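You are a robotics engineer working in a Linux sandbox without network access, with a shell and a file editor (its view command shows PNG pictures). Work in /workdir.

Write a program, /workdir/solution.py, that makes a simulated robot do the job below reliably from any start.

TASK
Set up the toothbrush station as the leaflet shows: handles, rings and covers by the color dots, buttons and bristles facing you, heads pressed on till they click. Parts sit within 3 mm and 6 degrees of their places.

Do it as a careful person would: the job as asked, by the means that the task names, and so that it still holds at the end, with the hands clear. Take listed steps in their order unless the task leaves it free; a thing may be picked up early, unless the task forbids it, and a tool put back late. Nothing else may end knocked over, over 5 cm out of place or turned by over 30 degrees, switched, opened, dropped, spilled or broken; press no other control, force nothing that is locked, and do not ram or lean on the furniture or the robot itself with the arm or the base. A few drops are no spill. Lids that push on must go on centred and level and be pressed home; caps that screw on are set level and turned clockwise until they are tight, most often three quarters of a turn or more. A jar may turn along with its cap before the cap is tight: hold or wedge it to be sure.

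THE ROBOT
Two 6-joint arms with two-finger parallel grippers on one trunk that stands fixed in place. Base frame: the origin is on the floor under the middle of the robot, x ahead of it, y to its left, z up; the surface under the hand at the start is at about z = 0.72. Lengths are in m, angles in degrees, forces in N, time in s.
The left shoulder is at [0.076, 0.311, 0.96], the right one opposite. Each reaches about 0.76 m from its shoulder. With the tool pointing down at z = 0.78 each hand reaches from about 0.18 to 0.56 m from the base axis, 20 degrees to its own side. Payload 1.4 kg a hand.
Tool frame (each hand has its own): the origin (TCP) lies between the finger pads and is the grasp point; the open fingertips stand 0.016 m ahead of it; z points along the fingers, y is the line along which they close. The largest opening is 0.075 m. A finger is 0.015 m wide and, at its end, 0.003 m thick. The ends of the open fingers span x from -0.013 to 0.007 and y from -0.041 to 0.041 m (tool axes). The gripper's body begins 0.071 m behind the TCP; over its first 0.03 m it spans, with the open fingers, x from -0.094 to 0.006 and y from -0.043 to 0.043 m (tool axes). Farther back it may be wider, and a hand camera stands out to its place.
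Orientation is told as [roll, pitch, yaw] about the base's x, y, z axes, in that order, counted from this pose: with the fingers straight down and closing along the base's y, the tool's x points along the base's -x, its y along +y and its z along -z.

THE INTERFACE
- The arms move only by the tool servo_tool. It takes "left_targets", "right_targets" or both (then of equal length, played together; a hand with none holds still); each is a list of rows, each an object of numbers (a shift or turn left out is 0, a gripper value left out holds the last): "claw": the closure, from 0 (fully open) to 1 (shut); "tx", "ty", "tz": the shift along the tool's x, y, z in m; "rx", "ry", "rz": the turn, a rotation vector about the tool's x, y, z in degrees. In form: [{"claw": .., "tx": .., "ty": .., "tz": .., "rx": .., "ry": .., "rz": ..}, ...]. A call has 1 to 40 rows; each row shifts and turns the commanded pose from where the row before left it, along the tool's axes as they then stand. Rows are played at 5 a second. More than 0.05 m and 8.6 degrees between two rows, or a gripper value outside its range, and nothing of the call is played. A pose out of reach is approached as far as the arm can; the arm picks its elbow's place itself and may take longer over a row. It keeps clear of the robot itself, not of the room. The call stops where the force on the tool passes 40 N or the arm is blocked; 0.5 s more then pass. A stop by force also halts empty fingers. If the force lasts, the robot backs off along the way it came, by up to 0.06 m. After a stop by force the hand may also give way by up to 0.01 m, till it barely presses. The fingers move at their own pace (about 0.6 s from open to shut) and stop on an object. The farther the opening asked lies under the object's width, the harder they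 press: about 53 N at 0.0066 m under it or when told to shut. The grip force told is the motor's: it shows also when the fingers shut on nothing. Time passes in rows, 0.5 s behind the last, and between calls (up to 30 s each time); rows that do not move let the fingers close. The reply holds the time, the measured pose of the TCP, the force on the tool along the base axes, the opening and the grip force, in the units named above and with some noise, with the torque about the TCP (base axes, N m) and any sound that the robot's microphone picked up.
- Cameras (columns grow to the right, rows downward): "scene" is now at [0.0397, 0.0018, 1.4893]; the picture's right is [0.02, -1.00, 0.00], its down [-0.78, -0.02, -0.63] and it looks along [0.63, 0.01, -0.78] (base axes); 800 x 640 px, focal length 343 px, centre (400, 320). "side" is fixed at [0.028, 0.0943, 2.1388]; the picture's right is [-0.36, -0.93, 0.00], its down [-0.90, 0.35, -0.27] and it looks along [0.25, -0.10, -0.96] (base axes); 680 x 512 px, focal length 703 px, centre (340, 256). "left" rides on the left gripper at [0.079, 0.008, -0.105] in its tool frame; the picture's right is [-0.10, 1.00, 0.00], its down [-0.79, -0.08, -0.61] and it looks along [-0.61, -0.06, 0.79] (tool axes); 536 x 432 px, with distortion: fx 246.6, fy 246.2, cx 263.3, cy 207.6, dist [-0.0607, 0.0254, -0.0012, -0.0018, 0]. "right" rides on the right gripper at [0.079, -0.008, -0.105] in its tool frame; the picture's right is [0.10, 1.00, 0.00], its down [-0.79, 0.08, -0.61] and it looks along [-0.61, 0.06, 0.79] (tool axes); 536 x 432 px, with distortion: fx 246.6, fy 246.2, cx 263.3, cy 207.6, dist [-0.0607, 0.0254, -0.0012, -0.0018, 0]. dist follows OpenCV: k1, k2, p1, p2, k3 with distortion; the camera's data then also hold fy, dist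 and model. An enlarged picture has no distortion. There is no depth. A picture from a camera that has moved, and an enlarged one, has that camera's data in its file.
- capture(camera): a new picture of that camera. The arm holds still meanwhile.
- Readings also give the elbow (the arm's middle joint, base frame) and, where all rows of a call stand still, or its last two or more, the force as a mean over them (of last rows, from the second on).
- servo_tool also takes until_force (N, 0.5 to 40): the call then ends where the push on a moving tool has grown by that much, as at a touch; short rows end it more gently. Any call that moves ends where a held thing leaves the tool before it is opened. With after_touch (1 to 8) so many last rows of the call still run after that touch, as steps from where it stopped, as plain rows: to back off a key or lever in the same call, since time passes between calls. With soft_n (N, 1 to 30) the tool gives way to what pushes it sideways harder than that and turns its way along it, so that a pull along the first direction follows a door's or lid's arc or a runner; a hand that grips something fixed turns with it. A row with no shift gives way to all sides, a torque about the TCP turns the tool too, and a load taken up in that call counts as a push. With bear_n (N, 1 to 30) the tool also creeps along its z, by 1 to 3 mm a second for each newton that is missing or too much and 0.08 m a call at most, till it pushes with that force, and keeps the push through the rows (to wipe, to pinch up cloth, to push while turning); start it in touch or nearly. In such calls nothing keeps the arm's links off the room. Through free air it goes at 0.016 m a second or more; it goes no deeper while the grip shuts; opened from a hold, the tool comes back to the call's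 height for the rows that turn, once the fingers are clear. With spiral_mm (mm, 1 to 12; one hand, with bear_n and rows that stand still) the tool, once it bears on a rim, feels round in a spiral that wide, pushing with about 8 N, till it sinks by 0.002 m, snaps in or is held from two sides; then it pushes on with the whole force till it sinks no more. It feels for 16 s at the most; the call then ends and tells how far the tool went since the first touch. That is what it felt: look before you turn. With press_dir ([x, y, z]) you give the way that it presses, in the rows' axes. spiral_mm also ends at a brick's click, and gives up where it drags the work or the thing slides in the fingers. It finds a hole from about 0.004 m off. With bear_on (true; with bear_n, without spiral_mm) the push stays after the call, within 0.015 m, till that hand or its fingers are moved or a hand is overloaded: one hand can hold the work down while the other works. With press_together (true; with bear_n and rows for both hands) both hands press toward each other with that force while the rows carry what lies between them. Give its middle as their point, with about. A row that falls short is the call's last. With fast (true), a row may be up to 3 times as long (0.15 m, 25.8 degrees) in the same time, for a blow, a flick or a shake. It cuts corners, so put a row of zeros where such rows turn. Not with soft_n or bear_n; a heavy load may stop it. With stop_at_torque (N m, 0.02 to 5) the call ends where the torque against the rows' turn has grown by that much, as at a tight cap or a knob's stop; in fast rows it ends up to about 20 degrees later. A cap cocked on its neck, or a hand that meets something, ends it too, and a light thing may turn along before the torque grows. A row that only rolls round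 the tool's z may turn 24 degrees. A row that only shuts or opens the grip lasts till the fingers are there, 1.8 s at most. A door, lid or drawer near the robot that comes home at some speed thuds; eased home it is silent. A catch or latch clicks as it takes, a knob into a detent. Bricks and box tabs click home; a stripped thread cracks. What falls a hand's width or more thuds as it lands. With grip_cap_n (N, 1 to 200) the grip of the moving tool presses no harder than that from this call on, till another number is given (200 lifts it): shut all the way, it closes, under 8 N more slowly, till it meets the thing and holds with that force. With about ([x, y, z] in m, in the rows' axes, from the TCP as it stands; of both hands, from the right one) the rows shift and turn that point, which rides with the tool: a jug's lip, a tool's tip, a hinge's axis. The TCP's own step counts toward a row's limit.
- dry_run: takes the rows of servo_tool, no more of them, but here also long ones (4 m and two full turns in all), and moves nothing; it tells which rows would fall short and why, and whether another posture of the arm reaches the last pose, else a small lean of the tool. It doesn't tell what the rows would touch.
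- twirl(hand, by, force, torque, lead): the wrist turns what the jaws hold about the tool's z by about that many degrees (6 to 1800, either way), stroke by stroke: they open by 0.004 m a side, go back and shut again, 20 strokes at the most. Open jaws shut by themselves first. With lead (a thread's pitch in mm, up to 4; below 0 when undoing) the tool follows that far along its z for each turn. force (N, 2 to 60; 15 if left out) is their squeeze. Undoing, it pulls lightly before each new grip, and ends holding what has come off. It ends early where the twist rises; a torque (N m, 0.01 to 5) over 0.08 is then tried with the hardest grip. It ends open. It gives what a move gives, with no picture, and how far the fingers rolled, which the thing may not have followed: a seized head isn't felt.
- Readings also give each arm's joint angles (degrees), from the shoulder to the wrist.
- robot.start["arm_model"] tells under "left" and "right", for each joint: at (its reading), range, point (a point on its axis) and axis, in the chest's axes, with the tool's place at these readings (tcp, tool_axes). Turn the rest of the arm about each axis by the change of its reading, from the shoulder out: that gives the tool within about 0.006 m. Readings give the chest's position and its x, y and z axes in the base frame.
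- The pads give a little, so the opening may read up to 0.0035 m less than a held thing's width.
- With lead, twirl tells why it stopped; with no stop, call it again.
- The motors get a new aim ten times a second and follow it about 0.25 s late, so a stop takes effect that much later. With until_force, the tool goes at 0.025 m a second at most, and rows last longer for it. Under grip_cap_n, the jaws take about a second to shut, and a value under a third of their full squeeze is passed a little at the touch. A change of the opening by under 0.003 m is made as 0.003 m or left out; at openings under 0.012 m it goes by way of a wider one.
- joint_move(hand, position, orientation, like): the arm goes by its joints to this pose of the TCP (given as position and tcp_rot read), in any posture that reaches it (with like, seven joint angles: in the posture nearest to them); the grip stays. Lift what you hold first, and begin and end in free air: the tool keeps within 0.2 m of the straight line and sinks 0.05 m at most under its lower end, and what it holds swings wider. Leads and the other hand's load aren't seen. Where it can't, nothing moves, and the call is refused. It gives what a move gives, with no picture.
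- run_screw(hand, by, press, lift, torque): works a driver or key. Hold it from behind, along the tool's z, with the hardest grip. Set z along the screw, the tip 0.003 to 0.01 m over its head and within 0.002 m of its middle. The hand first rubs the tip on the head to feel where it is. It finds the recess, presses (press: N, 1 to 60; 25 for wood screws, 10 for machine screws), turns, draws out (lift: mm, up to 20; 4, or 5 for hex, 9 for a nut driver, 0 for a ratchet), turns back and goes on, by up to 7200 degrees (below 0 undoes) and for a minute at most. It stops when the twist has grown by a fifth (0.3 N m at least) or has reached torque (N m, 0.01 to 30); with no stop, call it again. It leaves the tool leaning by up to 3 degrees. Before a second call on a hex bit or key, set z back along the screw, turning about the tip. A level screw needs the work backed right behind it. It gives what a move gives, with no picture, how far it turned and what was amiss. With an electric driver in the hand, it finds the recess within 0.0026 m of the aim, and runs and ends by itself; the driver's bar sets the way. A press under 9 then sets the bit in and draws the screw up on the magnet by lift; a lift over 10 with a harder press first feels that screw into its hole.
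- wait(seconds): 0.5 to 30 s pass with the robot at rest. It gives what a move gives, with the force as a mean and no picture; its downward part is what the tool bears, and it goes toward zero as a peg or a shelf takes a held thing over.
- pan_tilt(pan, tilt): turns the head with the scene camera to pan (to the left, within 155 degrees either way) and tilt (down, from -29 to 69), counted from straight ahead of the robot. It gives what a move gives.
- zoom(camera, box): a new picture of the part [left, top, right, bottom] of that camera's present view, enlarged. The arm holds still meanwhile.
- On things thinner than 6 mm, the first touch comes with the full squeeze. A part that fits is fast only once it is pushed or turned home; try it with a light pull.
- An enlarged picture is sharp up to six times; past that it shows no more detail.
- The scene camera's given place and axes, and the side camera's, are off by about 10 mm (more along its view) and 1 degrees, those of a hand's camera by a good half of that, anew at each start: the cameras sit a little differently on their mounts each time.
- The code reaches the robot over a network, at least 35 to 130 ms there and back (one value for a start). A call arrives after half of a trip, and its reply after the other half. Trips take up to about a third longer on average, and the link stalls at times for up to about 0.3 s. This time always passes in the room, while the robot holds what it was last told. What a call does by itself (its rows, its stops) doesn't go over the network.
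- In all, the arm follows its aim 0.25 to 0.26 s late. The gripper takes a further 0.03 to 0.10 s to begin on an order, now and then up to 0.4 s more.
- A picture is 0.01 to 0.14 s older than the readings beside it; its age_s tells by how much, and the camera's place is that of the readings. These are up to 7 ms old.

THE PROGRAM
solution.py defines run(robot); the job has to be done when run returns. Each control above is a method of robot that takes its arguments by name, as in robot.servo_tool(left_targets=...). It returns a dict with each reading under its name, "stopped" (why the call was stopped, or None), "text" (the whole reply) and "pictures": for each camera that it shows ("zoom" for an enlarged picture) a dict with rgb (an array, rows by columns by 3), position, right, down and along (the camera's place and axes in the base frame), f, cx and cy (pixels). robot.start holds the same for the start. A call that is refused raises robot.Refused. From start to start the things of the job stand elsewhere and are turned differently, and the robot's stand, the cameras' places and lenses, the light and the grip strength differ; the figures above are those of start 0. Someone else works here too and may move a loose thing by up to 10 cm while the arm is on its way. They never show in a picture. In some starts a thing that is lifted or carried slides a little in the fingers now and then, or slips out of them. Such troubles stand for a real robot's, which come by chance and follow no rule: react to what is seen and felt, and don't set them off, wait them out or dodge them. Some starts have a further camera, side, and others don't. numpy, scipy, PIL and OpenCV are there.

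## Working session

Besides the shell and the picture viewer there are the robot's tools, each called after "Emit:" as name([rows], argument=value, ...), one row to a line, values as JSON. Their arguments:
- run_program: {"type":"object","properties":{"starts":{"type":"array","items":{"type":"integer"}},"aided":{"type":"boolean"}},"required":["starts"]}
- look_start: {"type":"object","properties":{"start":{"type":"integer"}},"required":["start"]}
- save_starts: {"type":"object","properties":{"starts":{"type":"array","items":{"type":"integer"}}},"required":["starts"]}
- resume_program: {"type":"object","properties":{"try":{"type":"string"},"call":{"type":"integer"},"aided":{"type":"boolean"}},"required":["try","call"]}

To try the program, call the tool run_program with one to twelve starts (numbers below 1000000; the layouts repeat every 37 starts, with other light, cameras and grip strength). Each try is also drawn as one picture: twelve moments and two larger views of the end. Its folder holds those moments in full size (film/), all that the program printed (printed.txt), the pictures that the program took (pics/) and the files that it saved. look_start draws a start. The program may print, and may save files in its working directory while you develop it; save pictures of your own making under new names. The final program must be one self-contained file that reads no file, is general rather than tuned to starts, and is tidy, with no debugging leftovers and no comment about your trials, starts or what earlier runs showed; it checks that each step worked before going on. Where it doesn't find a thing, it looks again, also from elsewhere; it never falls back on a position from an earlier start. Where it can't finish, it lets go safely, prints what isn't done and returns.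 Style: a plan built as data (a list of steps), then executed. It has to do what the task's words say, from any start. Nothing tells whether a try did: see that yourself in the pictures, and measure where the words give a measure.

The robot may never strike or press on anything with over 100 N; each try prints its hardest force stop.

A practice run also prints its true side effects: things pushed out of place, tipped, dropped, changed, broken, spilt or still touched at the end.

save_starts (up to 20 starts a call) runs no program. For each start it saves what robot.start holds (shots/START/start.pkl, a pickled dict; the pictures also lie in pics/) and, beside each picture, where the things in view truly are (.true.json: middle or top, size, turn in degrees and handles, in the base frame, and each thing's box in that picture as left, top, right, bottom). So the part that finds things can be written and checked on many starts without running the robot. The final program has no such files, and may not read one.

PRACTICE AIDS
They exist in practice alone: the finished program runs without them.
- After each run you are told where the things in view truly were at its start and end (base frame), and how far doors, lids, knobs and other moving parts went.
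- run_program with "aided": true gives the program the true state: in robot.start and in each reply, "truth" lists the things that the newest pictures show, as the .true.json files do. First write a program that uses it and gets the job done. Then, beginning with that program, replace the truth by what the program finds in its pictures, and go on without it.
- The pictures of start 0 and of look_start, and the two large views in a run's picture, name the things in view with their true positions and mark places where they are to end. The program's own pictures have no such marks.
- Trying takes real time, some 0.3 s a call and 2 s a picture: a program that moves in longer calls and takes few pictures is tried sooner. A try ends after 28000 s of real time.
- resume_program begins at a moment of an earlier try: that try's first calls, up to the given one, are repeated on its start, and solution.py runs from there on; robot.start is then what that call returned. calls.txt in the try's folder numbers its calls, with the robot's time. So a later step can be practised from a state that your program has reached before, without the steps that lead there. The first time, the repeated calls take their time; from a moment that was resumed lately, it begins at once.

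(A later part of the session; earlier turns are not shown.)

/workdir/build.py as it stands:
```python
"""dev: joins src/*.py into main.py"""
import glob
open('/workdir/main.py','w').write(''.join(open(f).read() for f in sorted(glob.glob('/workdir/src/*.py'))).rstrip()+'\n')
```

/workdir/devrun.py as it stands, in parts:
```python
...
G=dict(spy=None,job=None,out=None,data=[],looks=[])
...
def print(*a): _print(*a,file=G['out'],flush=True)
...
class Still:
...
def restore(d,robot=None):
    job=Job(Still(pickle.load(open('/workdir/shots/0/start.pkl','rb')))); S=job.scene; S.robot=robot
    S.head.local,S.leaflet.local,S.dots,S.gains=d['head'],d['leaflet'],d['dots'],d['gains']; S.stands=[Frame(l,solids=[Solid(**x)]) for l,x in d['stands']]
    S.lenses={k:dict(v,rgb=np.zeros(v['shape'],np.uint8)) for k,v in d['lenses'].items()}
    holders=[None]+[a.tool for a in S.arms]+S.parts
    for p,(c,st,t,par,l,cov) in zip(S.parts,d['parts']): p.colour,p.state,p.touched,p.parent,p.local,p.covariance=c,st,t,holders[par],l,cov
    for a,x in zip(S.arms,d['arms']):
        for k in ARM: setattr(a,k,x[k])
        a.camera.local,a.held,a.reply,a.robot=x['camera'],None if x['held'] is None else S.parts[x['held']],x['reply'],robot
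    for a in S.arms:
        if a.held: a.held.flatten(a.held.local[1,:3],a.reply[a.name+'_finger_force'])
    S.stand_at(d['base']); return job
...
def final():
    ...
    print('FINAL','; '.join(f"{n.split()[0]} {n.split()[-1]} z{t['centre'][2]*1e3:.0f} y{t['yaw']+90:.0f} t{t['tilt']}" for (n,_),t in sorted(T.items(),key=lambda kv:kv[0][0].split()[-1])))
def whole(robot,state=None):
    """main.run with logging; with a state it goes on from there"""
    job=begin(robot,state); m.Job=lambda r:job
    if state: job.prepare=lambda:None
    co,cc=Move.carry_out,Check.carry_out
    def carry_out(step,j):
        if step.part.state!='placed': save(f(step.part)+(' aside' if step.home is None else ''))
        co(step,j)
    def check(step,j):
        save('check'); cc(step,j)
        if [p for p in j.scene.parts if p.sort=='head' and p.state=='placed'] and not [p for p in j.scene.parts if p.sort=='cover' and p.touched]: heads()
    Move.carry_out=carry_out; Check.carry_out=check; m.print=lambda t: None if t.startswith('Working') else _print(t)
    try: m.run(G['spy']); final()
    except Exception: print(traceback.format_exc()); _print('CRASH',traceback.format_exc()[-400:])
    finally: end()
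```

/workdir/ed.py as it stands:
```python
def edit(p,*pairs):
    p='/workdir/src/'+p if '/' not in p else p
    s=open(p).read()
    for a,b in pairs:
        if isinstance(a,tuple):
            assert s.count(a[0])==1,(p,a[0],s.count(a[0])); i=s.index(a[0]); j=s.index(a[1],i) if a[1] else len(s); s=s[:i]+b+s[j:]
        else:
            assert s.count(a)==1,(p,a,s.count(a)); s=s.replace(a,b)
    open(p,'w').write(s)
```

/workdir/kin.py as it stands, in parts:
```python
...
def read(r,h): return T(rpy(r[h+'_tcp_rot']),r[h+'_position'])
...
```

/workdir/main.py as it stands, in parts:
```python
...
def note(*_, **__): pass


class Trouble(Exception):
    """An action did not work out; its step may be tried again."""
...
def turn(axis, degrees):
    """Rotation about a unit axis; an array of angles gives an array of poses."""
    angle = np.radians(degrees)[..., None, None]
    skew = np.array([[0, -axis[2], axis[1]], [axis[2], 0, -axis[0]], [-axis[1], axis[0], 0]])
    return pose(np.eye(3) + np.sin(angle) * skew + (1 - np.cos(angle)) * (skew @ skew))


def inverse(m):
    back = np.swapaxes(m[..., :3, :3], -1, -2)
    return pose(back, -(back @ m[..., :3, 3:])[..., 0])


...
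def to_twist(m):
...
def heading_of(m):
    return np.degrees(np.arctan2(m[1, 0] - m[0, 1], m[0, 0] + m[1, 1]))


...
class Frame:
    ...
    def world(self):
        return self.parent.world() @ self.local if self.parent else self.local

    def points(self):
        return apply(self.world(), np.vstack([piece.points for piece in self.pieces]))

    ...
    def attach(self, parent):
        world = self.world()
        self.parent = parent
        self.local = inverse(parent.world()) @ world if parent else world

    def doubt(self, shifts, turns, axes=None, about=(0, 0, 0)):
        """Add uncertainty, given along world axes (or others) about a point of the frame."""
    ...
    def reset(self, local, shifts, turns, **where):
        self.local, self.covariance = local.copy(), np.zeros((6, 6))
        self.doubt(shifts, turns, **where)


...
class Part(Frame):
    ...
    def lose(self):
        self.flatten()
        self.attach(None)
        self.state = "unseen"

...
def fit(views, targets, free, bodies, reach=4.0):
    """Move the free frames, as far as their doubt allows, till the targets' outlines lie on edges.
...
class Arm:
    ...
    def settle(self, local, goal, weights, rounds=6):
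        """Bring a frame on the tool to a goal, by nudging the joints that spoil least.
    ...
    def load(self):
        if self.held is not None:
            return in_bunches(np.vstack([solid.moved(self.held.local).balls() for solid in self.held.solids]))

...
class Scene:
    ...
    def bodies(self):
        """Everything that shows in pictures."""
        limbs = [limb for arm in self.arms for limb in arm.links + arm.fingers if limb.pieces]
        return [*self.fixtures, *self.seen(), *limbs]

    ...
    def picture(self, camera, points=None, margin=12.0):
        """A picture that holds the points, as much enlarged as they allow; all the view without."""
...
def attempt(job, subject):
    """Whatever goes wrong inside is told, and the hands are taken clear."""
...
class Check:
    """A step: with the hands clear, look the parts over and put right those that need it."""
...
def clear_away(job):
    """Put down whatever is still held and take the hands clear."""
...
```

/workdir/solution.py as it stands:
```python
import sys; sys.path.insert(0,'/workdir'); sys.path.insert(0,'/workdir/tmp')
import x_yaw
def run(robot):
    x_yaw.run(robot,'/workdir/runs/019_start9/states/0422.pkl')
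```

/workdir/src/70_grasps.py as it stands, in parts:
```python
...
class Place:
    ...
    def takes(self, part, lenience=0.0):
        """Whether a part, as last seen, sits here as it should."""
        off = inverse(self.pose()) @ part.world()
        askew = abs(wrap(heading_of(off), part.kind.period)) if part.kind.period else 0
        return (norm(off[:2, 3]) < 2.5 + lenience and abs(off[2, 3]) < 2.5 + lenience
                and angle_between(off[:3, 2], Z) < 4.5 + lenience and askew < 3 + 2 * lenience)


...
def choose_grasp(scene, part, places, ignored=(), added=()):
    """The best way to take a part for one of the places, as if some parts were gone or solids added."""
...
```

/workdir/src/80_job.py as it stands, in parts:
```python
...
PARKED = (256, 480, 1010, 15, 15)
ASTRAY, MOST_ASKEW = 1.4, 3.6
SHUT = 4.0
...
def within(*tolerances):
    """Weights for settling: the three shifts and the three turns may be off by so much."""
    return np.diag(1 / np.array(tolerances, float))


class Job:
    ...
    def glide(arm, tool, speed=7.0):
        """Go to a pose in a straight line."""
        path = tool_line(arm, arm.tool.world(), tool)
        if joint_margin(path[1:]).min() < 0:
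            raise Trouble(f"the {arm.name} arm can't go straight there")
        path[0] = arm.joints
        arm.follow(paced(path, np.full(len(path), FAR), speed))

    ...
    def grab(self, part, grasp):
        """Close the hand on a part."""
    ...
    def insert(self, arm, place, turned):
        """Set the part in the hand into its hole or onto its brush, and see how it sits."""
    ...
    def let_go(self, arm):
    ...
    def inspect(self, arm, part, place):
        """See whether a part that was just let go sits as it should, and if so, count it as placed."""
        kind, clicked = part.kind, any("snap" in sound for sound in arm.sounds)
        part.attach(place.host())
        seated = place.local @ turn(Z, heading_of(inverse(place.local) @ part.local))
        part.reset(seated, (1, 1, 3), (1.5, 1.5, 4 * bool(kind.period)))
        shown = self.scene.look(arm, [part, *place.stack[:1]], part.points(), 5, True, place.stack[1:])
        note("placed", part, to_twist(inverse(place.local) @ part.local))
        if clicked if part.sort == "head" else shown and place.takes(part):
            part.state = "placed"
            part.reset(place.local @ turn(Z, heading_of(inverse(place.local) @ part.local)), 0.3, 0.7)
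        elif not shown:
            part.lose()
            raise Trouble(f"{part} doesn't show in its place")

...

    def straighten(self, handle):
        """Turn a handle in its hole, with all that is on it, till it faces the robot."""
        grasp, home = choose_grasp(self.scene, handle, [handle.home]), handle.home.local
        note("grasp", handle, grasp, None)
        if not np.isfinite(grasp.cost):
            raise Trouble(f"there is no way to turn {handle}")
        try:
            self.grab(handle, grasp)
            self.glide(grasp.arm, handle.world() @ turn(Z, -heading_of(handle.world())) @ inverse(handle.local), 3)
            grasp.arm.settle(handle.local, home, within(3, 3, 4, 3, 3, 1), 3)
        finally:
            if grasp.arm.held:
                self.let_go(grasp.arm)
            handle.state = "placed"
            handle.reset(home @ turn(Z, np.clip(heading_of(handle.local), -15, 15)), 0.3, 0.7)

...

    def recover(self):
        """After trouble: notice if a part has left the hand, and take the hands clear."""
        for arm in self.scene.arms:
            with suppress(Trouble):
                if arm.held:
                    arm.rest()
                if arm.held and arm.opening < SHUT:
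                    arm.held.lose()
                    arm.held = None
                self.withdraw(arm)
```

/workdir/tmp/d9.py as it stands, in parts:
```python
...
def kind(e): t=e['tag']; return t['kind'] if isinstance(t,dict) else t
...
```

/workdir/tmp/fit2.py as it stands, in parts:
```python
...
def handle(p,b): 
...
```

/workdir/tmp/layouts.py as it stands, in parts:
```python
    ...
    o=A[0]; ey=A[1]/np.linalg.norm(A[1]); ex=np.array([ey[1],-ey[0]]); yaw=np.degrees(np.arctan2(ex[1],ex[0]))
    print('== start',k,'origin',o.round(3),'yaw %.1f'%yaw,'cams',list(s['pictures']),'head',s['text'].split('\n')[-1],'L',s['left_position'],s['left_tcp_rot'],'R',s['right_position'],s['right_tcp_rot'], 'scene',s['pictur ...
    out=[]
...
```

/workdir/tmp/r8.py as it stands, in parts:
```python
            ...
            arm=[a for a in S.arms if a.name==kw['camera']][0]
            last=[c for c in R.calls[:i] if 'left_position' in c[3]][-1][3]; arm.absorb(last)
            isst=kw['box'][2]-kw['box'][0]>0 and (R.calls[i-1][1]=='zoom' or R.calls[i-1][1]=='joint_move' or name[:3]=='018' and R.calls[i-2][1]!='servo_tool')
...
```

```bash
cd /workdir && cat > tmp/e1.py <<'EOF'
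import sys; sys.path.insert(0,'/workdir')
from ed import edit
edit('80_job.py',
("ASTRAY, MOST_ASKEW = 1.4, 3.6","ASTRAY, MOST_ASKEW = 1.4, 4.2"),
("""            part.reset(place.local @ turn(Z, heading_of(inverse(place.local) @ part.local)), 0.3, 0.7)
        elif not shown:""","""            part.reset(place.local @ turn(Z, heading_of(inverse(place.local) @ part.local)), 0.3, 0.7)
            if part.sort == "head":
                part.attach(None)       # The handle may have turned under it, which shows only from the front.
        elif not shown:"""),
(("    def straighten(self, handle):","    def recover(self):"),'''    def brush(self, handle):
        """A handle, and its head if that is on it."""
        return [part for part in self.scene.parts
                if part.colour == handle.colour and part.kind.period and part.state == "placed"]

    def askew(self, handle):
        """The worst heading in a brush, and the turn that makes that least."""
        headings = [heading_of(part.world()) for part in self.brush(handle)]
        return max(map(abs, headings)), -(max(headings) + min(headings)) / 2

    def straighten(self, handle):
        """Turn a handle in its hole, with all that is on it, till the brush faces the robot."""
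        grasp, home = choose_grasp(self.scene, handle, [handle.home]), handle.home.local
        note("grasp", handle, grasp, None)
        if not np.isfinite(grasp.cost):
            raise Trouble(f"there is no way to turn {handle}")
        arm, heading = grasp.arm, heading_of(handle.local) + self.askew(handle)[1]
        try:
            self.grab(handle, grasp)
            self.glide(arm, handle.world() @ turn(Z, heading - heading_of(handle.world())) @ inverse(handle.local), 3)
            arm.settle(handle.local, home @ turn(Z, heading), within(3, 3, 4, 3, 3, 1), 3)
        finally:
            if arm.held:
                self.let_go(arm)
            handle.state = "placed"
            handle.reset(home @ turn(Z, np.clip(heading_of(handle.local), -15, 15)), 0.3, 0.7)

    def review(self, part):
        """See from the head whether a placed part sits as it should; if not, it is to be done again.

        A handle can't have left its hole, but it may have turned.  Returns whether all is well.
        """
        scene, before = self.scene, part.local
        if part.sort == "handle":
            part.doubt(0.3, (0.5, 0.5, 5))
        else:
            part.doubt((1.5, 1.5, 1), (4, 4, 3 * bool(part.kind.period)), about=Z * part.kind.height / 2)
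        share, _ = fit([scene.picture("scene", part.points())], [part], [part], scene.bodies(), 5)[part]
        note("review", part, share * 100, to_twist(inverse(part.home.local) @ part.local))
        if part.sort == "handle":
            part.reset(part.home.local @ turn(Z, heading_of(part.local if share > 0.4 else before)), 0.3, 0.7)
            for head in self.brush(part)[1:]:
                head.attach(part)
            worst, cure = self.askew(part)
            note("askew", part, worst, cure)
            return worst < MOST_ASKEW or abs(cure) < 1.5
        if share < 0.3:
            part.lose()
        elif not part.home.takes(part, 1.0):
            part.state = "loose"
        return part.state == "placed"

'''))
EOF
python tmp/e1.py && python build.py && cat src/70_grasps.py && cat runs/019_start9/log.txt | grep -n "saved" | sed -n 1,40p
```

```text
# ---------------------------------------------------------------- choosing grasps

PITCHES = np.r_[-170:50:10, 50:90:5, 90:181:10]
AROUND = np.arange(0, 360, 15)
FINGERTIP = FINGER[0, 0]
SPARE_OPENING = 14.0
LIFT, FIRST_LOOK = 36.0, 10.0
TIGHT, TIGHTEST = 2.0, -2.0
DETOUR = 14.0           # the cost of putting something down and taking it again
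STEEPEST_PRESS = 36.0
SPOTS = [(x, y * side) for y in (462, 540) for x in (0, -75, 75) for side in (1, -1)]


def beyond(value, scale):
    """A cost that sets in softly where a value turns positive."""
    return (np.maximum(value, 0) / scale) ** 2


@dataclass
class Place:
    """Where a part can be put: its "home" in a hole or on a stack of parts, or aside on the table."""

    local: np.ndarray
    stack: tuple = ()
    manner: str = "home"        # else "upright" or "lying"
    crowding: float = 0.0

    def host(self):
        return self.stack[0] if self.stack else None

    def pose(self):
        return self.host().world() @ self.local if self.stack else self.local

    def frames(self, kind):
        """The ways to turn a part there."""
        if self.manner != "lying":
            return self.pose() @ turn(Z, AROUND)
        lying = turn(Z, AROUND - AROUND % 30) @ turn(Y, 90) @ turn(Z, 12 * AROUND)
        return shift(z=kind.solids[0].half[0]) @ self.pose() @ lying @ shift(z=-kind.height / 2)

    def detours(self, part, sides):
        """The cost of what is left to do, for each side that the part is held from and each frame."""
        if self.manner == "lying":
            return 2 * DETOUR + self.crowding + abs(wrap(AROUND)) / 15 + np.zeros((len(sides), 1))
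        off = abs(wrap(AROUND - sides[:, None], part.kind.period or 15))
        if self.manner == "upright":
            return np.full(off.shape, DETOUR + self.crowding + 12 * (part.sort == "head"))
        return np.where(off < 1, 0, np.inf if part.sort == "floss" else DETOUR + off / 20)

    def takes(self, part, lenience=0.0):
        """Whether a part, as last seen, sits here as it should."""
        off = inverse(self.pose()) @ part.world()
        askew = abs(wrap(heading_of(off), part.kind.period)) if part.kind.period else 0
        return (norm(off[:2, 3]) < 2.5 + lenience and abs(off[2, 3]) < 2.5 + lenience
                and angle_between(off[:3, 2], Z) < 4.5 + lenience and askew < 3 + 2 * lenience)


@dataclass
class Grasp:
    arm: Arm
    hold: np.ndarray        # the tool's pose in the part's frame
    opening: float
    cost: float
    tools: np.ndarray       # poses that the hand goes through, taking the part and putting it


def spots_for(scene, part):
    """Free places on the table."""
    others = [solid for thing in scene.seen() if thing.state != "held" for solid in thing.placed_solids()]
    places = []
    for x, y in SPOTS:
        room = min(solid.distance(np.array([x, y, MAT_Z])) for solid in others + scene.table.solids[1:])
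        for manner in ("upright", "lying")[:1 + (part.sort != "ring")] * int(room > 45):
            places.append(Place(shift(x, y, TABLE_Z), (), manner,
                                1 + beyond(130 - room, 40) + part.reluctance[np.sign(y)]))
    return places


def standoff(part, holds):
    """How far back along the fingers the hand is clear of the part."""
    balls = np.vstack([solid.balls() for solid in part.solids])
    x, _, z = np.moveaxis(apply(inverse(holds), balls[:, :3]), -1, 0)
    return FINGERTIP + 8 - ((z - balls[:, 3]) * (abs(x + 8) < 22 + balls[:, 3])).min(-1)


def manners_for(part, arm):
    """Tool poses on a part from one side, their costs for each side, and the opening for each side."""
    kind = part.kind
    pitch, height, bite = np.array(list(product(PITCHES, kind.holds, kind.bites)), float).T
    manners = shift(z=height) @ aimed(0, pitch) @ shift(x=3, z=bite - FINGERTIP)
    costs = 0.06 * abs(height - kind.holds[0]) + 0.4 * (kind.bites[0] - bite)
    costs[clearance([(manners, arm.link_bunches[6])], kind.solids) < 5] = np.inf
    costs = costs[:, None] + np.where(AROUND % kind.flats == 0, 0, np.inf)
    if part.sort == "handle":
        costs[np.outer((BUTTONS[0] < height) & (height < BUTTONS[1]), abs(wrap(AROUND, 180)) > 45)] = np.inf
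    widths = np.ptp(turn(Z, AROUND)[:, :3, 1] @ np.vstack([piece.points for piece in part.pieces]).T, axis=1)
    return manners, costs, widths + SPARE_OPENING


def pitch_of(holds):
    return np.degrees(np.arctan2(-holds[..., 2, 0], -holds[..., 2, 2]))


def can_press(holds):
    return angle_between(holds[..., :3, 2], -Z) < STEEPEST_PRESS


def setting_costs(arm, part, holds):
    """How badly each hold suits setting the part in: its foot has to show, and a head be pressed."""
    eye, foot = (holds @ arm.camera.local)[..., :3, 3], inverse(holds @ arm.camera.local)[..., :3, 3]
    costs = (((pitch_of(holds) - part.kind.pitch) / 25) ** 2).clip(0, 6)
    costs += beyond(angle_between(foot, Z) - 28, 5) + beyond(35 - angle_between(eye, Z), 4)
    return costs + DETOUR * (part.sort == "head") * ~can_press(holds)


def posture_costs(arm, tools):
    joints = arm.joints_for(tools)
    margin = joint_margin(joints)
    costs = beyond(22 - margin, 9) + beyond(62 - joints[..., 2], 6) + (joints[..., 4:] - (90, 0)) ** 2 @ (1e-4, 1e-4)
    return joints, np.where(margin > 4, costs, np.inf)


def taking(tools, backs):
    """Poses that the hand passes to take a part: at it, coming in, and having lifted it."""
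    return [tools, tools @ shift(z=-0.5 * backs), tools @ shift(z=-backs - FIRST_LOOK), shift(z=LIFT) @ tools]


def putting(kind, tools, backs):
    return [tools, tools @ shift(z=-0.5 * backs), tools @ shift(z=-backs), shift(z=kind.hover) @ tools]


def passage_costs(arm, passage, openings, obstacles, costs):
    """Adds to the costs what it costs to have the hand at the poses of each passage."""
    costs = costs + np.where(passage[0][..., 2, 2] < 0.3, 0.0, np.inf)
    open_ = np.isfinite(costs)
    openings = np.broadcast_to(openings, costs.shape)[open_]
    postures, own = zip(*(posture_costs(arm, tools[open_]) for tools in passage))
    own = own[0] + 0.2 * sum(own[1:])
    for joints in postures:
        live = np.isfinite(own)
        if live.any():
            gaps = arm.gaps(joints[live], obstacles, openings[live])
            own[live] += np.where(gaps > TIGHTEST, (12 / np.maximum(gaps, TIGHT)) ** 2 + 20 * (TIGHT - gaps).clip(0), np.inf)
    costs[open_] += own
    return costs


def doubt_costs(arm, part, tools, obstacles):
    """The cost of taking a part where the camera can't see it, or in a way that has failed."""
    costs = 4.0 * (arm.sight(tools, obstacles) < 0)
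    for missed in part.missed:
        costs += 2.5 * (angle_between(tools[:, :3, 0], missed[:3, 0]) + angle_between(tools[:, :3, 2], missed[:3, 2]) < 25)
    return costs


def choose_grasp(scene, part, places, ignored=(), added=()):
    """The best way to take a part for one of the places, as if some parts were gone or solids added."""
    best = Grasp(None, None, 0, np.inf, None)
    for arm in scene.arms if places else ():
        manners, costs, openings = manners_for(part, arm)
        holds, backs = turn(Z, AROUND) @ manners[:, None], standoff(part, manners)[:, None]
        obstacles = [*scene.obstacles(arm, [*part.chain(), *ignored]), *added]
        tools = part.world() @ holds
        picking = passage_costs(arm, taking(tools, backs), openings, obstacles, costs)
        picking[np.isfinite(picking)] += doubt_costs(arm, part, tools[np.isfinite(picking)], obstacles)
        for place in places:
            before = picking[:, :, None] + place.detours(part, AROUND)
            if place.manner == "home":
                before += setting_costs(arm, part, manners)[:, None, None]
            sides, costs = before.argmin(1), before.min(1)
            tools = place.frames(part.kind) @ manners[:, None]
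            costs = passage_costs(arm, putting(part.kind, tools, backs), openings[sides],
                                  scene.obstacles(arm, [part, *place.stack, *ignored]), np.where(costs < best.cost, costs, np.inf))
            manner, frame = np.unravel_index(np.argmin(costs), costs.shape)
            if costs[manner, frame] < best.cost:
                hold, side = holds[manner, sides[manner, frame]], sides[manner, frame]
                passed = np.array(taking(part.world() @ hold, backs[manner, 0]) + putting(part.kind, tools[manner, frame], backs[manner, 0]))
                best = Grasp(arm, hold, openings[side], costs[manner, frame], passed)
    return best


def choose_put(scene, arm, places, home):
    """The best place for the part in the hand, and the part's pose relative to that place.

    Of spots aside, that one is best from where the part gets to its home most easily.
    """
    part, options = arm.held, []
    hold = inverse(part.local)
    side = np.degrees(np.arctan2(-hold[0, 1], hold[1, 1]))
    for place in places:
        poses = place.frames(part.kind) @ turn(Z, -side * (place.manner == "lying"))
        costs = place.detours(part, np.zeros(1))[0] + (place.manner == "home") * setting_costs(arm, part, hold)
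        costs = passage_costs(arm, putting(part.kind, poses @ hold, standoff(part, hold)), arm.opening + SPARE_OPENING,
                              scene.obstacles(arm, [part, *place.stack]), costs)
        options.append((costs.min(), place, inverse(place.pose()) @ poses[np.argmin(costs)]))
    options.sort(key=lambda option: option[0])
    if home is None or options[0][1] is home:
        return options[0]

    def with_sequel(option):
        cost, place, turned = option
        there = Part(part.sort, part.colour)
        there.local = place.pose() @ turned
        return cost + min(choose_grasp(scene, there, [home], [part]).cost, 2 * DETOUR)
    return min([option for option in options if option[1] is not home][:5], key=with_sequel)


def choose_viewpoint(scene, part, random):
    """An arm, and a pose from which its camera sees a part from near by; partly left to chance."""
    options = []
    for arm in scene.arms:
        tools = shift(*part.middle()) @ aimed(*corners(AROUND, (-20, 10, 40), (0,)).T[:2]) @ shift(z=-90)
        costs = passage_costs(arm, [tools], arm.opening, scene.obstacles(arm), random.uniform(0, 3, len(tools)))
        options.append((costs.min(), arm, tools[np.argmin(costs)]))
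    cost, arm, tool = min(options, key=lambda option: option[0])
    if not np.isfinite(cost):
        raise Trouble(f"{part} is out of reach")
    return arm, tool


def find_blocker(scene, part, places, grasp, spared):
    """A loose part that had better be moved out of the way first, if there is one."""
    movable = [other for other in scene.parts if other.movable() and other is not part and other not in spared]
    if grasp.cost < DETOUR or not movable:
        return None
    freed = choose_grasp(scene, part, places, movable)
    if freed.cost + DETOUR * 0.6 >= grasp.cost:
        return None
    joints = freed.arm.joints_for(freed.tools)
    return min(movable, key=lambda other: freed.arm.gaps(joints, other.placed_solids(), freed.opening).min())


def cost_behind_brushes(scene, part, home, ignored=()):
    """What it will cost to bring a part to its home once the brushes stand."""
    top = KINDS["cover"].seat + KINDS["cover"].height - HOLE_DEPTH
    brushes = [rod(13, 0, top).moved(shift(BRUSH_ROW, y)) for y in BRUSH_PLACES]
    gone = [other for other in scene.parts if other.sort in BRUSH_ORDER]
    return choose_grasp(scene, part, [home], [*gone, *ignored], brushes).cost


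def would_be_hemmed_in(scene, part):
    return part.state == "loose" and abs(part.middle()[1]) < 200 and cost_behind_brushes(scene, part, part.home) > DETOUR


def rate_sides(scene, part):
    """Note how much harder than usual a part gets to its home from either side of the table."""
    for x, y in SPOTS[:2]:
        there, costs = Part(part.sort), []
        for heading in (0, 90)[:1 + bool(part.kind.period)]:
            there.local = shift(x, y, TABLE_Z) @ turn(Z, heading)
            costs.append(cost_behind_brushes(scene, there, part.home, scene.parts))
        part.reluctance[np.sign(y)] = np.clip(min(costs) - DETOUR / 2, 0, 2 * DETOUR)


20:  49    75s == saved floss aside
44:  88   128s == saved green handle
71: 124   173s == saved yellow handle
103: 166   228s == saved pink handle
147: 219   293s == saved blue handle
181: 263   349s == saved check
187: 269   358s == saved yellow ring
220: 311   402s == saved green ring
250: 350   448s == saved pink ring
280: 389   489s == saved blue ring
304: 422   527s == saved blue head
334: 463   615s == saved yellow head
371: 508   680s == saved green head
426: 580   782s == saved pink head
456: 619   843s == saved check
463: 629   851s == saved blue cover
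500: 676   919s == saved pink cover
527: 711   971s == saved green cover
552: 744  1017s == saved yellow cover
579: 779  1068s == saved check
589: 789  1074s == saved floss
617: 825  1126s == saved tube
645: 861  1179s == saved cup
675: 900  1234s == saved timer
714: 943  1295s == saved check
```

```bash
cd /workdir && python - <<'EOF'
s=open('devrun.py').read()
s=s.replace('''def whole(robot,state=None):''','''def is_start(robot,ns):
    return any(os.path.exists(f'/workdir/shots/{n}/start.pkl') and pickle.load(open(f'/workdir/shots/{n}/start.pkl','rb'))['left_position']==robot.start['left_position'] for n in ns)
def twist(job):
    """turn the handles wrong on purpose, then let the check put them right"""
    H=[p for p in job.scene.parts if p.sort=='handle']; print('TWIST')
    for p,by in zip(H,(7,-7,9,-9)):
        job.askew=lambda h:(9,by)
        with attempt(job,p): job.straighten(p)
    del job.askew; clear_away(job); final()
    Check(H+[p for p in job.scene.parts if p.sort=='cover']).carry_out(job); final()
def whole(robot,state=None,extra=None):''').replace("try: m.run(G['spy']); final()","try: m.run(G['spy']); final(); extra and extra(job)")
open('devrun.py','w').write(s)
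open('solution.py','w').write('''import sys; sys.path.insert(0,'/workdir')
import devrun
def run(robot): devrun.whole(robot,extra=devrun.twist if devrun.is_start(robot,[5,8]) else None)
''')
import pickle
for n in (5,8,10): print(pickle.load(open(f'/workdir/shots/{n}/start.pkl','rb'))['left_position'], pickle.load(open({5:'runs/019_start5',8:'runs/019_start8',10:'runs/019_start10'}[n]+'/start.pkl','rb'))['left_position'])
EOF
python -c "import solution"; ls shots
```

```text
0
1
10
11
2
3
4
5
6
7
8
9Traceback (most recent call last):
  File "<stdin>", line 19, in <module>
FileNotFoundError: [Errno 2] No such file or directory: 'runs/019_start5/start.pkl'
```

```bash
cd /workdir && cat solution.py; python - <<'EOF'
import pickle
for n,r in ((8,'019_start8'),(9,'019_start9')): print(pickle.load(open(f'/workdir/shots/{n}/start.pkl','rb'))['left_position'], pickle.load(open(f'runs/{r}/start.pkl','rb'))['left_position'])
EOF
```

```text
import sys; sys.path.insert(0,'/workdir')
import devrun
def run(robot): devrun.whole(robot,extra=devrun.twist if devrun.is_start(robot,[5,8]) else None)Traceback (most recent call last):
  File "<stdin>", line 2, in <module>
FileNotFoundError: [Errno 2] No such file or directory: 'runs/019_start8/start.pkl'
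```

```bash
cd /workdir && python - <<'EOF'
s=open('devrun.py').read()
s=s.replace("""pickle.load(open(f'/workdir/shots/{n}/start.pkl','rb'))['left_position']==robot.start['left_position']""","""abs(np.subtract(*[r['left_position']+r['right_position'] for r in (pickle.load(open(f'/workdir/shots/{n}/start.pkl','rb')),robot.start)])).max()<.002""")
open('devrun.py','w').write(s)
import pickle
for n in range(12): r=pickle.load(open(f'/workdir/shots/{n}/start.pkl','rb')); print(n,r['left_position']+r['right_position'])
import devrun
class R: start=pickle.load(open(f'/workdir/shots/5/start.pkl','rb'))
print(devrun.is_start(R,[5,8]),devrun.is_start(R,[4,8]))
EOF
```

```text
0 [0.2557, 0.4699, 1.0136, 0.2666, -0.4538, 0.9862]
1 [0.2894, 0.167, 1.0225, 0.2636, -0.0725, 1.0139]
2 [0.3439, 0.1921, 0.9562, 0.2673, -0.4556, 0.9534]
3 [0.2577, 0.4669, 1.0104, 0.2663, -0.4584, 0.9527]
4 [0.2553, 0.4714, 0.999, 0.2714, -0.453, 0.9531]
5 [0.3228, 0.228, 0.9862, 0.3189, -0.088, 0.9561]
6 [0.2943, 0.557, 0.9556, 0.2797, -0.4356, 0.9514]
7 [0.3073, 0.1298, 0.9553, 0.3108, -0.1133, 0.9554]
8 [0.3156, 0.5331, 0.9557, 0.2699, -0.4547, 0.9958]
9 [0.2382, 0.4898, 0.9831, 0.3217, -0.0847, 0.9557]
10 [0.3102, 0.1208, 0.9952, 0.3001, -0.1403, 0.9799]
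11 [0.2719, 0.4515, 1.0162, 0.2507, -0.4734, 0.9997]
True False
```

Emit:
run_program(starts=[5,8,10,12,13,14], aided=true)

```text
start 5: the program ran to its end; ended at 1619 s after 1240 calls; force stops 0; side effects: none; picture: runs/024_start5/film.png
truly, at the start (base frame, m): blue toothbrush handle middle [0.35, -0.244, 0.745], turned -90.0 degrees; blue name ring middle [0.529, 0.21, 0.743], turned -90.0 degrees; blue bristle cover middle [0.553, -0.354, 0.747], turned 162.0 degrees; green toothbrush handle middle [0.351, 0.371, 0.745], turned -90.0 degrees; green name ring middle [0.529, -0.202, 0.743], turned -90.0 degrees; green bristle cover middle [0.467, 0.325, 0.747], turned -90.0 degrees; pink toothbrush handle middle [0.351, 0.306, 0.745], turned -90.0 degrees; pink name ring middle [0.529, -0.15, 0.743], turned -90.0 degrees; pink bristle cover middle [0.542, 0.456, 0.732], turned 1.0 degrees; yellow toothbrush handle middle [0.35, -0.31, 0.745], turned -90.0 degrees; yellow name ring middle [0.529, 0.262, 0.743], turned -90.0 degrees; yellow bristle cover middle [0.498, -0.268, 0.747], turned 159.0 degrees; small toothpaste tube middle [0.351, 0.254, 0.781], turned 38.0 degrees; purple floss case middle [0.448, 0.109, 0.757], turned 97.0 degrees; red sand timer middle [0.582, -0.066, 0.757], turned 109.0 degrees; teal rinse cup middle [0.526, 0.067, 0.756], turned -176.0 degrees
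truly, at the end (base frame, m): blue toothbrush handle middle [0.387, 0.123, 0.813], turned -91.0 degrees; blue name ring middle [0.387, 0.123, 0.865], turned -89.0 degrees; blue bristle cover middle [0.388, 0.122, 0.923], turned -125.0 degrees; green toothbrush handle middle [0.387, 0.061, 0.813], turned -92.0 degrees; green name ring middle [0.387, 0.062, 0.865], turned -48.0 degrees; green bristle cover middle [0.387, 0.06, 0.923], turned -166.0 degrees; pink toothbrush handle middle [0.387, 0.0, 0.813], turned -90.0 degrees; pink name ring middle [0.387, 0.0, 0.865], turned -45.0 degrees; pink bristle cover middle [0.386, -0.001, 0.922], turned -13.0 degrees; yellow toothbrush handle middle [0.387, -0.063, 0.813], turned -90.0 degrees; yellow name ring middle [0.387, -0.064, 0.865], turned -149.0 degrees; yellow bristle cover middle [0.389, -0.063, 0.923], turned 114.0 degrees; small toothpaste tube middle [0.321, 0.125, 0.789], turned -91.0 degrees; purple floss case middle [0.32, 0.061, 0.765], turned 90.0 degrees; red sand timer middle [0.322, -0.004, 0.775], turned -99.0 degrees; teal rinse cup middle [0.321, -0.064, 0.764], turned 154.0 degrees
The station is set up.

start 8: the program ran to its end; ended at 1580 s after 1277 calls; force stops 0; side effects: none; picture: runs/024_start8/film.png
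truly, at the start (base frame, m): blue toothbrush handle middle [0.4, -0.294, 0.745], turned -90.0 degrees; blue name ring middle [0.579, 0.16, 0.743], turned -90.0 degrees; blue bristle cover middle [0.594, -0.407, 0.747], turned 114.0 degrees; green toothbrush handle middle [0.401, 0.321, 0.745], turned -90.0 degrees; green name ring middle [0.579, -0.252, 0.743], turned -90.0 degrees; green bristle cover middle [0.517, 0.275, 0.747], turned -90.0 degrees; pink toothbrush handle middle [0.401, 0.256, 0.745], turned -90.0 degrees; pink name ring middle [0.579, -0.2, 0.743], turned -90.0 degrees; pink bristle cover middle [0.594, 0.349, 0.747], turned -4.0 degrees; yellow toothbrush handle middle [0.4, -0.361, 0.745], turned -90.0 degrees; yellow name ring middle [0.579, 0.212, 0.743], turned -90.0 degrees; yellow bristle cover middle [0.525, -0.329, 0.747], turned -167.0 degrees; small toothpaste tube middle [0.322, 0.177, 0.781], turned -52.0 degrees; purple floss case middle [0.517, 0.025, 0.757], turned 5.0 degrees; red sand timer middle [0.675, -0.275, 0.755], turned -120.0 degrees; teal rinse cup middle [0.567, -0.057, 0.756], turned 79.0 degrees
truly, at the end (base frame, m): blue toothbrush handle middle [0.437, 0.073, 0.813], turned -90.0 degrees; blue name ring middle [0.437, 0.073, 0.865], turned -119.0 degrees; blue bristle cover middle [0.437, 0.071, 0.922], turned 142.0 degrees; green toothbrush handle middle [0.437, 0.011, 0.813], turned -89.0 degrees; green name ring middle [0.438, 0.012, 0.865], turned -60.0 degrees; green bristle cover middle [0.437, 0.011, 0.922], turned -149.0 degrees; pink toothbrush handle middle [0.437, -0.051, 0.813], turned -91.0 degrees; pink name ring middle [0.437, -0.051, 0.865], turned -82.0 degrees; pink bristle cover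 middle [0.438, -0.051, 0.922], turned -84.0 degrees; yellow toothbrush handle middle [0.437, -0.113, 0.813], turned -89.0 degrees; yellow name ring middle [0.437, -0.113, 0.865], turned -133.0 degrees; yellow bristle cover middle [0.437, -0.113, 0.922], turned -121.0 degrees; small toothpaste tube middle [0.371, 0.074, 0.789], turned -90.0 degrees; purple floss case middle [0.371, 0.01, 0.765], turned -90.0 degrees; red sand timer middle [0.371, -0.054, 0.775], turned -106.0 degrees; teal rinse cup middle [0.371, -0.113, 0.764], turned 33.0 degrees
The station is set up.

start 10: the program ran to its end; ended at 1458 s after 1108 calls; force stops 0; side effects: none; picture: runs/024_start10/film.png
truly, at the start (base frame, m): blue toothbrush handle middle [0.3, -0.344, 0.745], turned -90.0 degrees; blue name ring middle [0.479, 0.11, 0.743], turned -90.0 degrees; blue bristle cover middle [0.441, -0.445, 0.747], turned 171.0 degrees; green toothbrush handle middle [0.301, 0.271, 0.745], turned -90.0 degrees; green name ring middle [0.479, -0.302, 0.743], turned -90.0 degrees; green bristle cover middle [0.417, 0.225, 0.747], turned -90.0 degrees; pink toothbrush handle middle [0.301, 0.206, 0.745], turned -90.0 degrees; pink name ring middle [0.479, -0.25, 0.743], turned -90.0 degrees; pink bristle cover middle [0.457, 0.267, 0.747], turned -63.0 degrees; yellow toothbrush handle middle [0.3, -0.411, 0.745], turned -90.0 degrees; yellow name ring middle [0.479, 0.162, 0.743], turned -90.0 degrees; yellow bristle cover middle [0.413, -0.345, 0.747], turned 101.0 degrees; small toothpaste tube middle [0.47, 0.204, 0.781], turned -10.0 degrees; purple floss case middle [0.471, 0.005, 0.757], turned 22.0 degrees; red sand timer middle [0.348, -0.248, 0.767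], turned 103.0 degrees; teal rinse cup middle [0.463, -0.07, 0.756], turned -135.0 degrees
truly, at the end (base frame, m): blue toothbrush handle middle [0.337, 0.023, 0.813], turned -90.0 degrees; blue name ring middle [0.336, 0.023, 0.865], turned -137.0 degrees; blue bristle cover middle [0.337, 0.023, 0.923], turned -56.0 degrees; green toothbrush handle middle [0.337, -0.039, 0.813], turned -92.0 degrees; green name ring middle [0.337, -0.038, 0.865], turned -34.0 degrees; green bristle cover middle [0.337, -0.039, 0.923], turned -136.0 degrees; pink toothbrush handle middle [0.337, -0.102, 0.813], turned -91.0 degrees; pink name ring middle [0.336, -0.102, 0.865], turned -60.0 degrees; pink bristle cover middle [0.338, -0.101, 0.923], turned -76.0 degrees; yellow toothbrush handle middle [0.337, -0.163, 0.813], turned -90.0 degrees; yellow name ring middle [0.337, -0.163, 0.865], turned -130.0 degrees; yellow bristle cover middle [0.338, -0.163, 0.923], turned 146.0 degrees; small toothpaste tube middle [0.271, 0.025, 0.789], turned -91.0 degrees; purple floss case middle [0.271, -0.04, 0.765], turned 89.0 degrees; red sand timer middle [0.271, -0.104, 0.775], turned 118.0 degrees; teal rinse cup middle [0.271, -0.163, 0.764], turned -150.0 degrees
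The station is set up.

start 12: the program ran to its end; ended at 1169 s after 944 calls; force stops 0; side effects: none; picture: runs/024_start12/film.png
truly, at the start (base frame, m): blue toothbrush handle middle [0.35, -0.144, 0.745], turned -90.0 degrees; blue name ring middle [0.529, 0.31, 0.743], turned -90.0 degrees; blue bristle cover middle [0.509, -0.189, 0.747], turned 78.0 degrees; green toothbrush handle middle [0.351, 0.471, 0.745], turned -90.0 degrees; green name ring middle [0.529, -0.102, 0.743], turned -90.0 degrees; green bristle cover middle [0.512, 0.445, 0.747], turned -159.0 degrees; pink toothbrush handle middle [0.351, 0.406, 0.745], turned -90.0 degrees; pink name ring middle [0.529, -0.05, 0.743], turned -90.0 degrees; pink bristle cover middle [0.585, 0.462, 0.732], turned -90.0 degrees; yellow toothbrush handle middle [0.35, -0.211, 0.745], turned -90.0 degrees; yellow name ring middle [0.529, 0.362, 0.743], turned -90.0 degrees; yellow bristle cover middle [0.467, -0.165, 0.747], turned -90.0 degrees; small toothpaste tube middle [0.374, 0.34, 0.781], turned -117.0 degrees; purple floss case middle [0.47, 0.087, 0.757], turned -102.0 degrees; red sand timer middle [0.266, 0.122, 0.767], turned -90.0 degrees; teal rinse cup middle [0.538, 0.029, 0.756], turned -38.0 degrees
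truly, at the end (base frame, m): blue toothbrush handle middle [0.387, 0.224, 0.813], turned -90.0 degrees; blue name ring middle [0.387, 0.224, 0.865], turned -114.0 degrees; blue bristle cover middle [0.387, 0.224, 0.923], turned 93.0 degrees; green toothbrush handle middle [0.387, 0.161, 0.813], turned -90.0 degrees; green name ring middle [0.387, 0.161, 0.865], turned -95.0 degrees; green bristle cover middle [0.387, 0.16, 0.923], turned -172.0 degrees; pink toothbrush handle middle [0.387, 0.099, 0.813], turned -89.0 degrees; pink name ring middle [0.387, 0.098, 0.865], turned -45.0 degrees; pink bristle cover middle [0.387, 0.097, 0.923], turned -73.0 degrees; yellow toothbrush handle middle [0.387, 0.037, 0.813], turned -90.0 degrees; yellow name ring middle [0.387, 0.036, 0.865], turned -152.0 degrees; yellow bristle cover middle [0.387, 0.038, 0.923], turned -59.0 degrees; small toothpaste tube middle [0.321, 0.225, 0.789], turned -90.0 degrees; purple floss case middle [0.321, 0.159, 0.765], turned -90.0 degrees; red sand timer middle [0.321, 0.096, 0.775], turned -119.0 degrees; teal rinse cup middle [0.321, 0.037, 0.764], turned -5.0 degrees
The station is set up.

start 13: the program ran to its end; ended at 1293 s after 1024 calls; force stops 0; side effects: none; picture: runs/024_start13/film.png
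truly, at the start (base frame, m): blue toothbrush handle middle [0.45, -0.344, 0.745], turned -90.0 degrees; blue name ring middle [0.629, 0.11, 0.743], turned -90.0 degrees; blue bristle cover middle [0.582, -0.429, 0.747], turned 39.0 degrees; green toothbrush handle middle [0.451, 0.271, 0.745], turned -90.0 degrees; green name ring middle [0.629, -0.302, 0.743], turned -90.0 degrees; green bristle cover middle [0.555, 0.24, 0.747], turned 178.0 degrees; pink toothbrush handle middle [0.451, 0.206, 0.745], turned -90.0 degrees; pink name ring middle [0.629, -0.25, 0.743], turned -90.0 degrees; pink bristle cover middle [0.592, 0.365, 0.732], turned 3.0 degrees; yellow toothbrush handle middle [0.45, -0.411, 0.745], turned -90.0 degrees; yellow name ring middle [0.629, 0.162, 0.743], turned -90.0 degrees; yellow bristle cover middle [0.567, -0.365, 0.747], turned -90.0 degrees; small toothpaste tube middle [0.451, 0.133, 0.781], turned -173.0 degrees; purple floss case middle [0.623, -0.173, 0.757], turned 110.0 degrees; red sand timer middle [0.377, -0.23, 0.767], turned -37.0 degrees; teal rinse cup middle [0.637, -0.039, 0.756], turned -123.0 degrees
truly, at the end (base frame, m): blue toothbrush handle middle [0.487, 0.023, 0.813], turned -91.0 degrees; blue name ring middle [0.487, 0.022, 0.865], turned -120.0 degrees; blue bristle cover middle [0.487, 0.023, 0.922], turned 56.0 degrees; green toothbrush handle middle [0.487, -0.039, 0.813], turned -90.0 degrees; green name ring middle [0.487, -0.039, 0.865], turned -90.0 degrees; green bristle cover middle [0.487, -0.04, 0.923], turned 135.0 degrees; pink toothbrush handle middle [0.487, -0.102, 0.813], turned -91.0 degrees; pink name ring middle [0.487, -0.102, 0.865], turned -94.0 degrees; pink bristle cover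 middle [0.487, -0.101, 0.923], turned -75.0 degrees; yellow toothbrush handle middle [0.487, -0.163, 0.813], turned -89.0 degrees; yellow name ring middle [0.487, -0.163, 0.865], turned -60.0 degrees; yellow bristle cover middle [0.486, -0.163, 0.922], turned -61.0 degrees; small toothpaste tube middle [0.422, 0.025, 0.789], turned 92.0 degrees; purple floss case middle [0.42, -0.041, 0.765], turned 90.0 degrees; red sand timer middle [0.42, -0.104, 0.775], turned -54.0 degrees; teal rinse cup middle [0.421, -0.164, 0.764], turned 177.0 degrees
The station is set up.

start 14: the program ran to its end; ended at 1264 s after 1050 calls; force stops 0; side effects: none; picture: runs/024_start14/film.png
truly, at the start (base frame, m): blue toothbrush handle middle [0.4, -0.144, 0.745], turned -90.0 degrees; blue name ring middle [0.579, 0.31, 0.743], turned -90.0 degrees; blue bristle cover middle [0.605, -0.248, 0.747], turned 145.0 degrees; green toothbrush handle middle [0.401, 0.471, 0.745], turned -90.0 degrees; green name ring middle [0.579, -0.102, 0.743], turned -90.0 degrees; green bristle cover middle [0.517, 0.425, 0.747], turned -90.0 degrees; pink toothbrush handle middle [0.401, 0.406, 0.745], turned -90.0 degrees; pink name ring middle [0.579, -0.05, 0.743], turned -90.0 degrees; pink bristle cover middle [0.572, 0.49, 0.747], turned -139.0 degrees; yellow toothbrush handle middle [0.4, -0.211, 0.745], turned -90.0 degrees; yellow name ring middle [0.579, 0.362, 0.743], turned -90.0 degrees; yellow bristle cover middle [0.517, -0.165, 0.747], turned -90.0 degrees; small toothpaste tube middle [0.423, 0.311, 0.781], turned 180.0 degrees; purple floss case middle [0.536, -0.014, 0.757], turned 152.0 degrees; red sand timer middle [0.603, 0.249, 0.767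], turned 83.0 degrees; teal rinse cup middle [0.671, -0.124, 0.744], turned 23.0 degrees
truly, at the end (base frame, m): blue toothbrush handle middle [0.437, 0.223, 0.813], turned -90.0 degrees; blue name ring middle [0.437, 0.223, 0.865], turned -85.0 degrees; blue bristle cover middle [0.437, 0.223, 0.923], turned -135.0 degrees; green toothbrush handle middle [0.437, 0.161, 0.813], turned -92.0 degrees; green name ring middle [0.437, 0.16, 0.865], turned -122.0 degrees; green bristle cover middle [0.437, 0.16, 0.923], turned -106.0 degrees; pink toothbrush handle middle [0.436, 0.099, 0.813], turned -92.0 degrees; pink name ring middle [0.436, 0.099, 0.865], turned -136.0 degrees; pink bristle cover middle [0.437, 0.099, 0.922], turned -172.0 degrees; yellow toothbrush handle middle [0.437, 0.037, 0.813], turned -90.0 degrees; yellow name ring middle [0.436, 0.037, 0.865], turned -103.0 degrees; yellow bristle cover middle [0.437, 0.037, 0.923], turned -44.0 degrees; small toothpaste tube middle [0.371, 0.225, 0.789], turned -91.0 degrees; purple floss case middle [0.371, 0.16, 0.765], turned 90.0 degrees; red sand timer middle [0.371, 0.096, 0.775], turned 84.0 degrees; teal rinse cup middle [0.371, 0.037, 0.764], turned 24.0 degrees
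The station is set up.
```

```bash
cd /workdir && python sm.py 024
```

```text
== 024_start10
64 put green handle 17.2 upright [75 540 -42] -15
146 put yellow handle 16.4 upright [-75 -540 -42] -15
219 put pink handle 17.1 upright [75 540 -42] 0
288 put blue handle 16.4 upright [-75 -540 -42] -15
 HEADS pink ? (handle -1.0; believed -2 -1); yellow ? (handle 0.0; believed -0 -1); green ? (handle 2.0; believed 4 1); blue ? (handle 0.0; believed 1 
861 put floss 15.5 upright [0 540 -42] -120
976 SURVEY tube at [-35. 94. 27.] tilt 1
1016 AGAIN tube after [0.5 -0.2 -0.1 -0.2 0.4 3.0]
 FINAL ca:179 ha:0 ha:-2 ha:-1 ha:0
 cpu 108 mem 277
== 024_start12
143 put tube 15.4 upright [-75 462 -42] -135
 HEADS green ? (handle 0.0; believed 0 1); yellow ? (handle 0.0; believed 0 0); pink ? (handle 1.0; believed -0 1); blue ? (handle 0.0; believed -0 0)
580 SURVEY green cover gone from [155. 315. -14.] at [ 65. 312. -14.] tilt 0
582 SURVEY pink cover at [228. 334. -29.] tilt 90
591 put pink cover 37.6 lying [-75 540 -42] 0.3
893 SURVEY timer UNSEEN
 FINAL ca:0 ha:0 ha:0 ha:1 ha:0
 cpu 94 mem 176
== 024_start13
55 SURVEY cup UNSEEN
55 TROUBLE the cup isn't where it was
59 SURVEY cup at [181. 31. -10.] tilt 91
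65 SURVEY cup UNSEEN
65 TROUBLE the cup isn't where it was
69 SURVEY cup at [182. 31. -10.] tilt 92
75 SURVEY cup UNSEEN
75 TROUBLE the cup isn't where it was
79 SURVEY cup at [182. 31. -10.] tilt 92
85 SURVEY cup UNSEEN
85 TROUBLE the cup isn't where it was
89 SURVEY cup at [182. 31. -10.] tilt 92
95 SURVEY cup UNSEEN; yellow ring gone from [172. 232. -19.] at [177. 237. -18.] tilt 0
95 TROUBLE the cup isn't where it was
99 SURVEY cup at [181. 31. -10.] tilt 92
105 SURVEY cup UNSEEN
105 TROUBLE the cup isn't where it was
109 SURVEY cup at [181. 31. -10.] tilt 91
115 SURVEY cup UNSEEN
115 TROUBLE the cup isn't where it was
117 SURVEY cup UNSEEN
123 SURVEY cup at [182. 31. -10.] tilt 91
...
932 TROUBLE there is no way to take the cup as it seems to lie
 FINAL ca:180 ha:-1 ha:0 ha:-1 ha:1
 cpu 103 mem 178
== 024_start14
471 TROUBLE the pink ring doesn't go in
 HEADS green ? (handle -2.0; believed 3 -1); pink ? (handle -2.0; believed -0 -2); blue ? (handle 0.0; believed 0 1); yellow ? (handle 0.0; believed -1
 FINAL ca:180 ha:0 ha:-2 ha:-2 ha:0
 cpu 86 mem 173
== 024_start5
64 put floss 15.4 upright [0 540 -42] 45
89 SURVEY timer UNSEEN
98 put timer 20.5 upright [-75 -540 -42] 15
357 SURVEY yellow cover gone from [ 141. -298. -14.] at [ 71. -254. -18.] tilt 90
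 HEADS pink ? (handle 1.0; believed 2 1); yellow ? (handle 0.0; believed -1 -1); blue ? (handle 0.0; believed 2 0); green ? (handle 0.0; believed 3 0)
853 SURVEY tube UNSEEN
853 TROUBLE there is no room to take the tube this way
861 SURVEY tube at [ -0. 228. 20.] tilt 0
 FINAL ca:180 ha:0 ha:0 ha:1 ha:0
 FINAL ca:180 bluecov/t11 yellowcov/t7 ha:7 ha:-7 ha:10 ha:-10
1080 review blue cover 100.0 [3.3 0.9 0.1 -11.3 -6.3 120.7]
1083 review yellow cover 100.0 [1.7 0.7 0.2 -6.0 -4.5 105.3]
1234 review pink cover 98.4 [0.4 0.0 0.7 0.2 -4.4 -0.4]
 FINAL ca:180 pinkcov/t5 ha:-1 ha:-2 ha:0 ha:0
 cpu 117 mem 180
== 024_start8
15 SURVEY floss UNSEEN
32 astray [-0.2 0.2 1.5 0.3 0.2 0.0]
52 SURVEY floss UNSEEN
 HEADS blue ? (handle 0.0; believed 2 1); green ? (handle 0.0; believed -3 -0); pink ? (handle 0.0; believed 2 -0); yellow ? (handle -1.0; believed -3 
622 SURVEY floss at [121. 41. 3.] tilt 46
795 SURVEY floss at [110. 47. -5.] tilt 180
795 TROUBLE the floss has moved
805 SURVEY floss at [108. 30. -5.] tilt 44
805 TROUBLE the floss has moved
813 SURVEY cup gone from [160. -37. -7.] at [154. -51. -6.] tilt 0; floss at [101. 28. -5.] tilt 35; timer gone from [ 268. -255. -7.] UNSEEN
817 TROUBLE the floss isn't between the fingers
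822 SURVEY cup gone from [154. -51. -6.] at [160. -37. -6.] tilt 0; floss UNSEEN
824 SURVEY floss UNSEEN
827 SURVEY floss at [104. 47. -5.] tilt 0
 FINAL ca:0 ha:0 ha:0 ha:-1 ha:-1
 FINAL ca:0 ha:7 ha:-7 ha:8 ha:-11
1161 review blue cover 100.0 [3.0 -0.4 -0.1 -7.8 -10.0 74.3]
1163 review pink cover 100.0 [2.3 1.3 0.7 6.4 -9.5 -59.8]
 FINAL ca:0 ha:0 ha:1 ha:-1 ha:1
 cpu 125 mem 192
```

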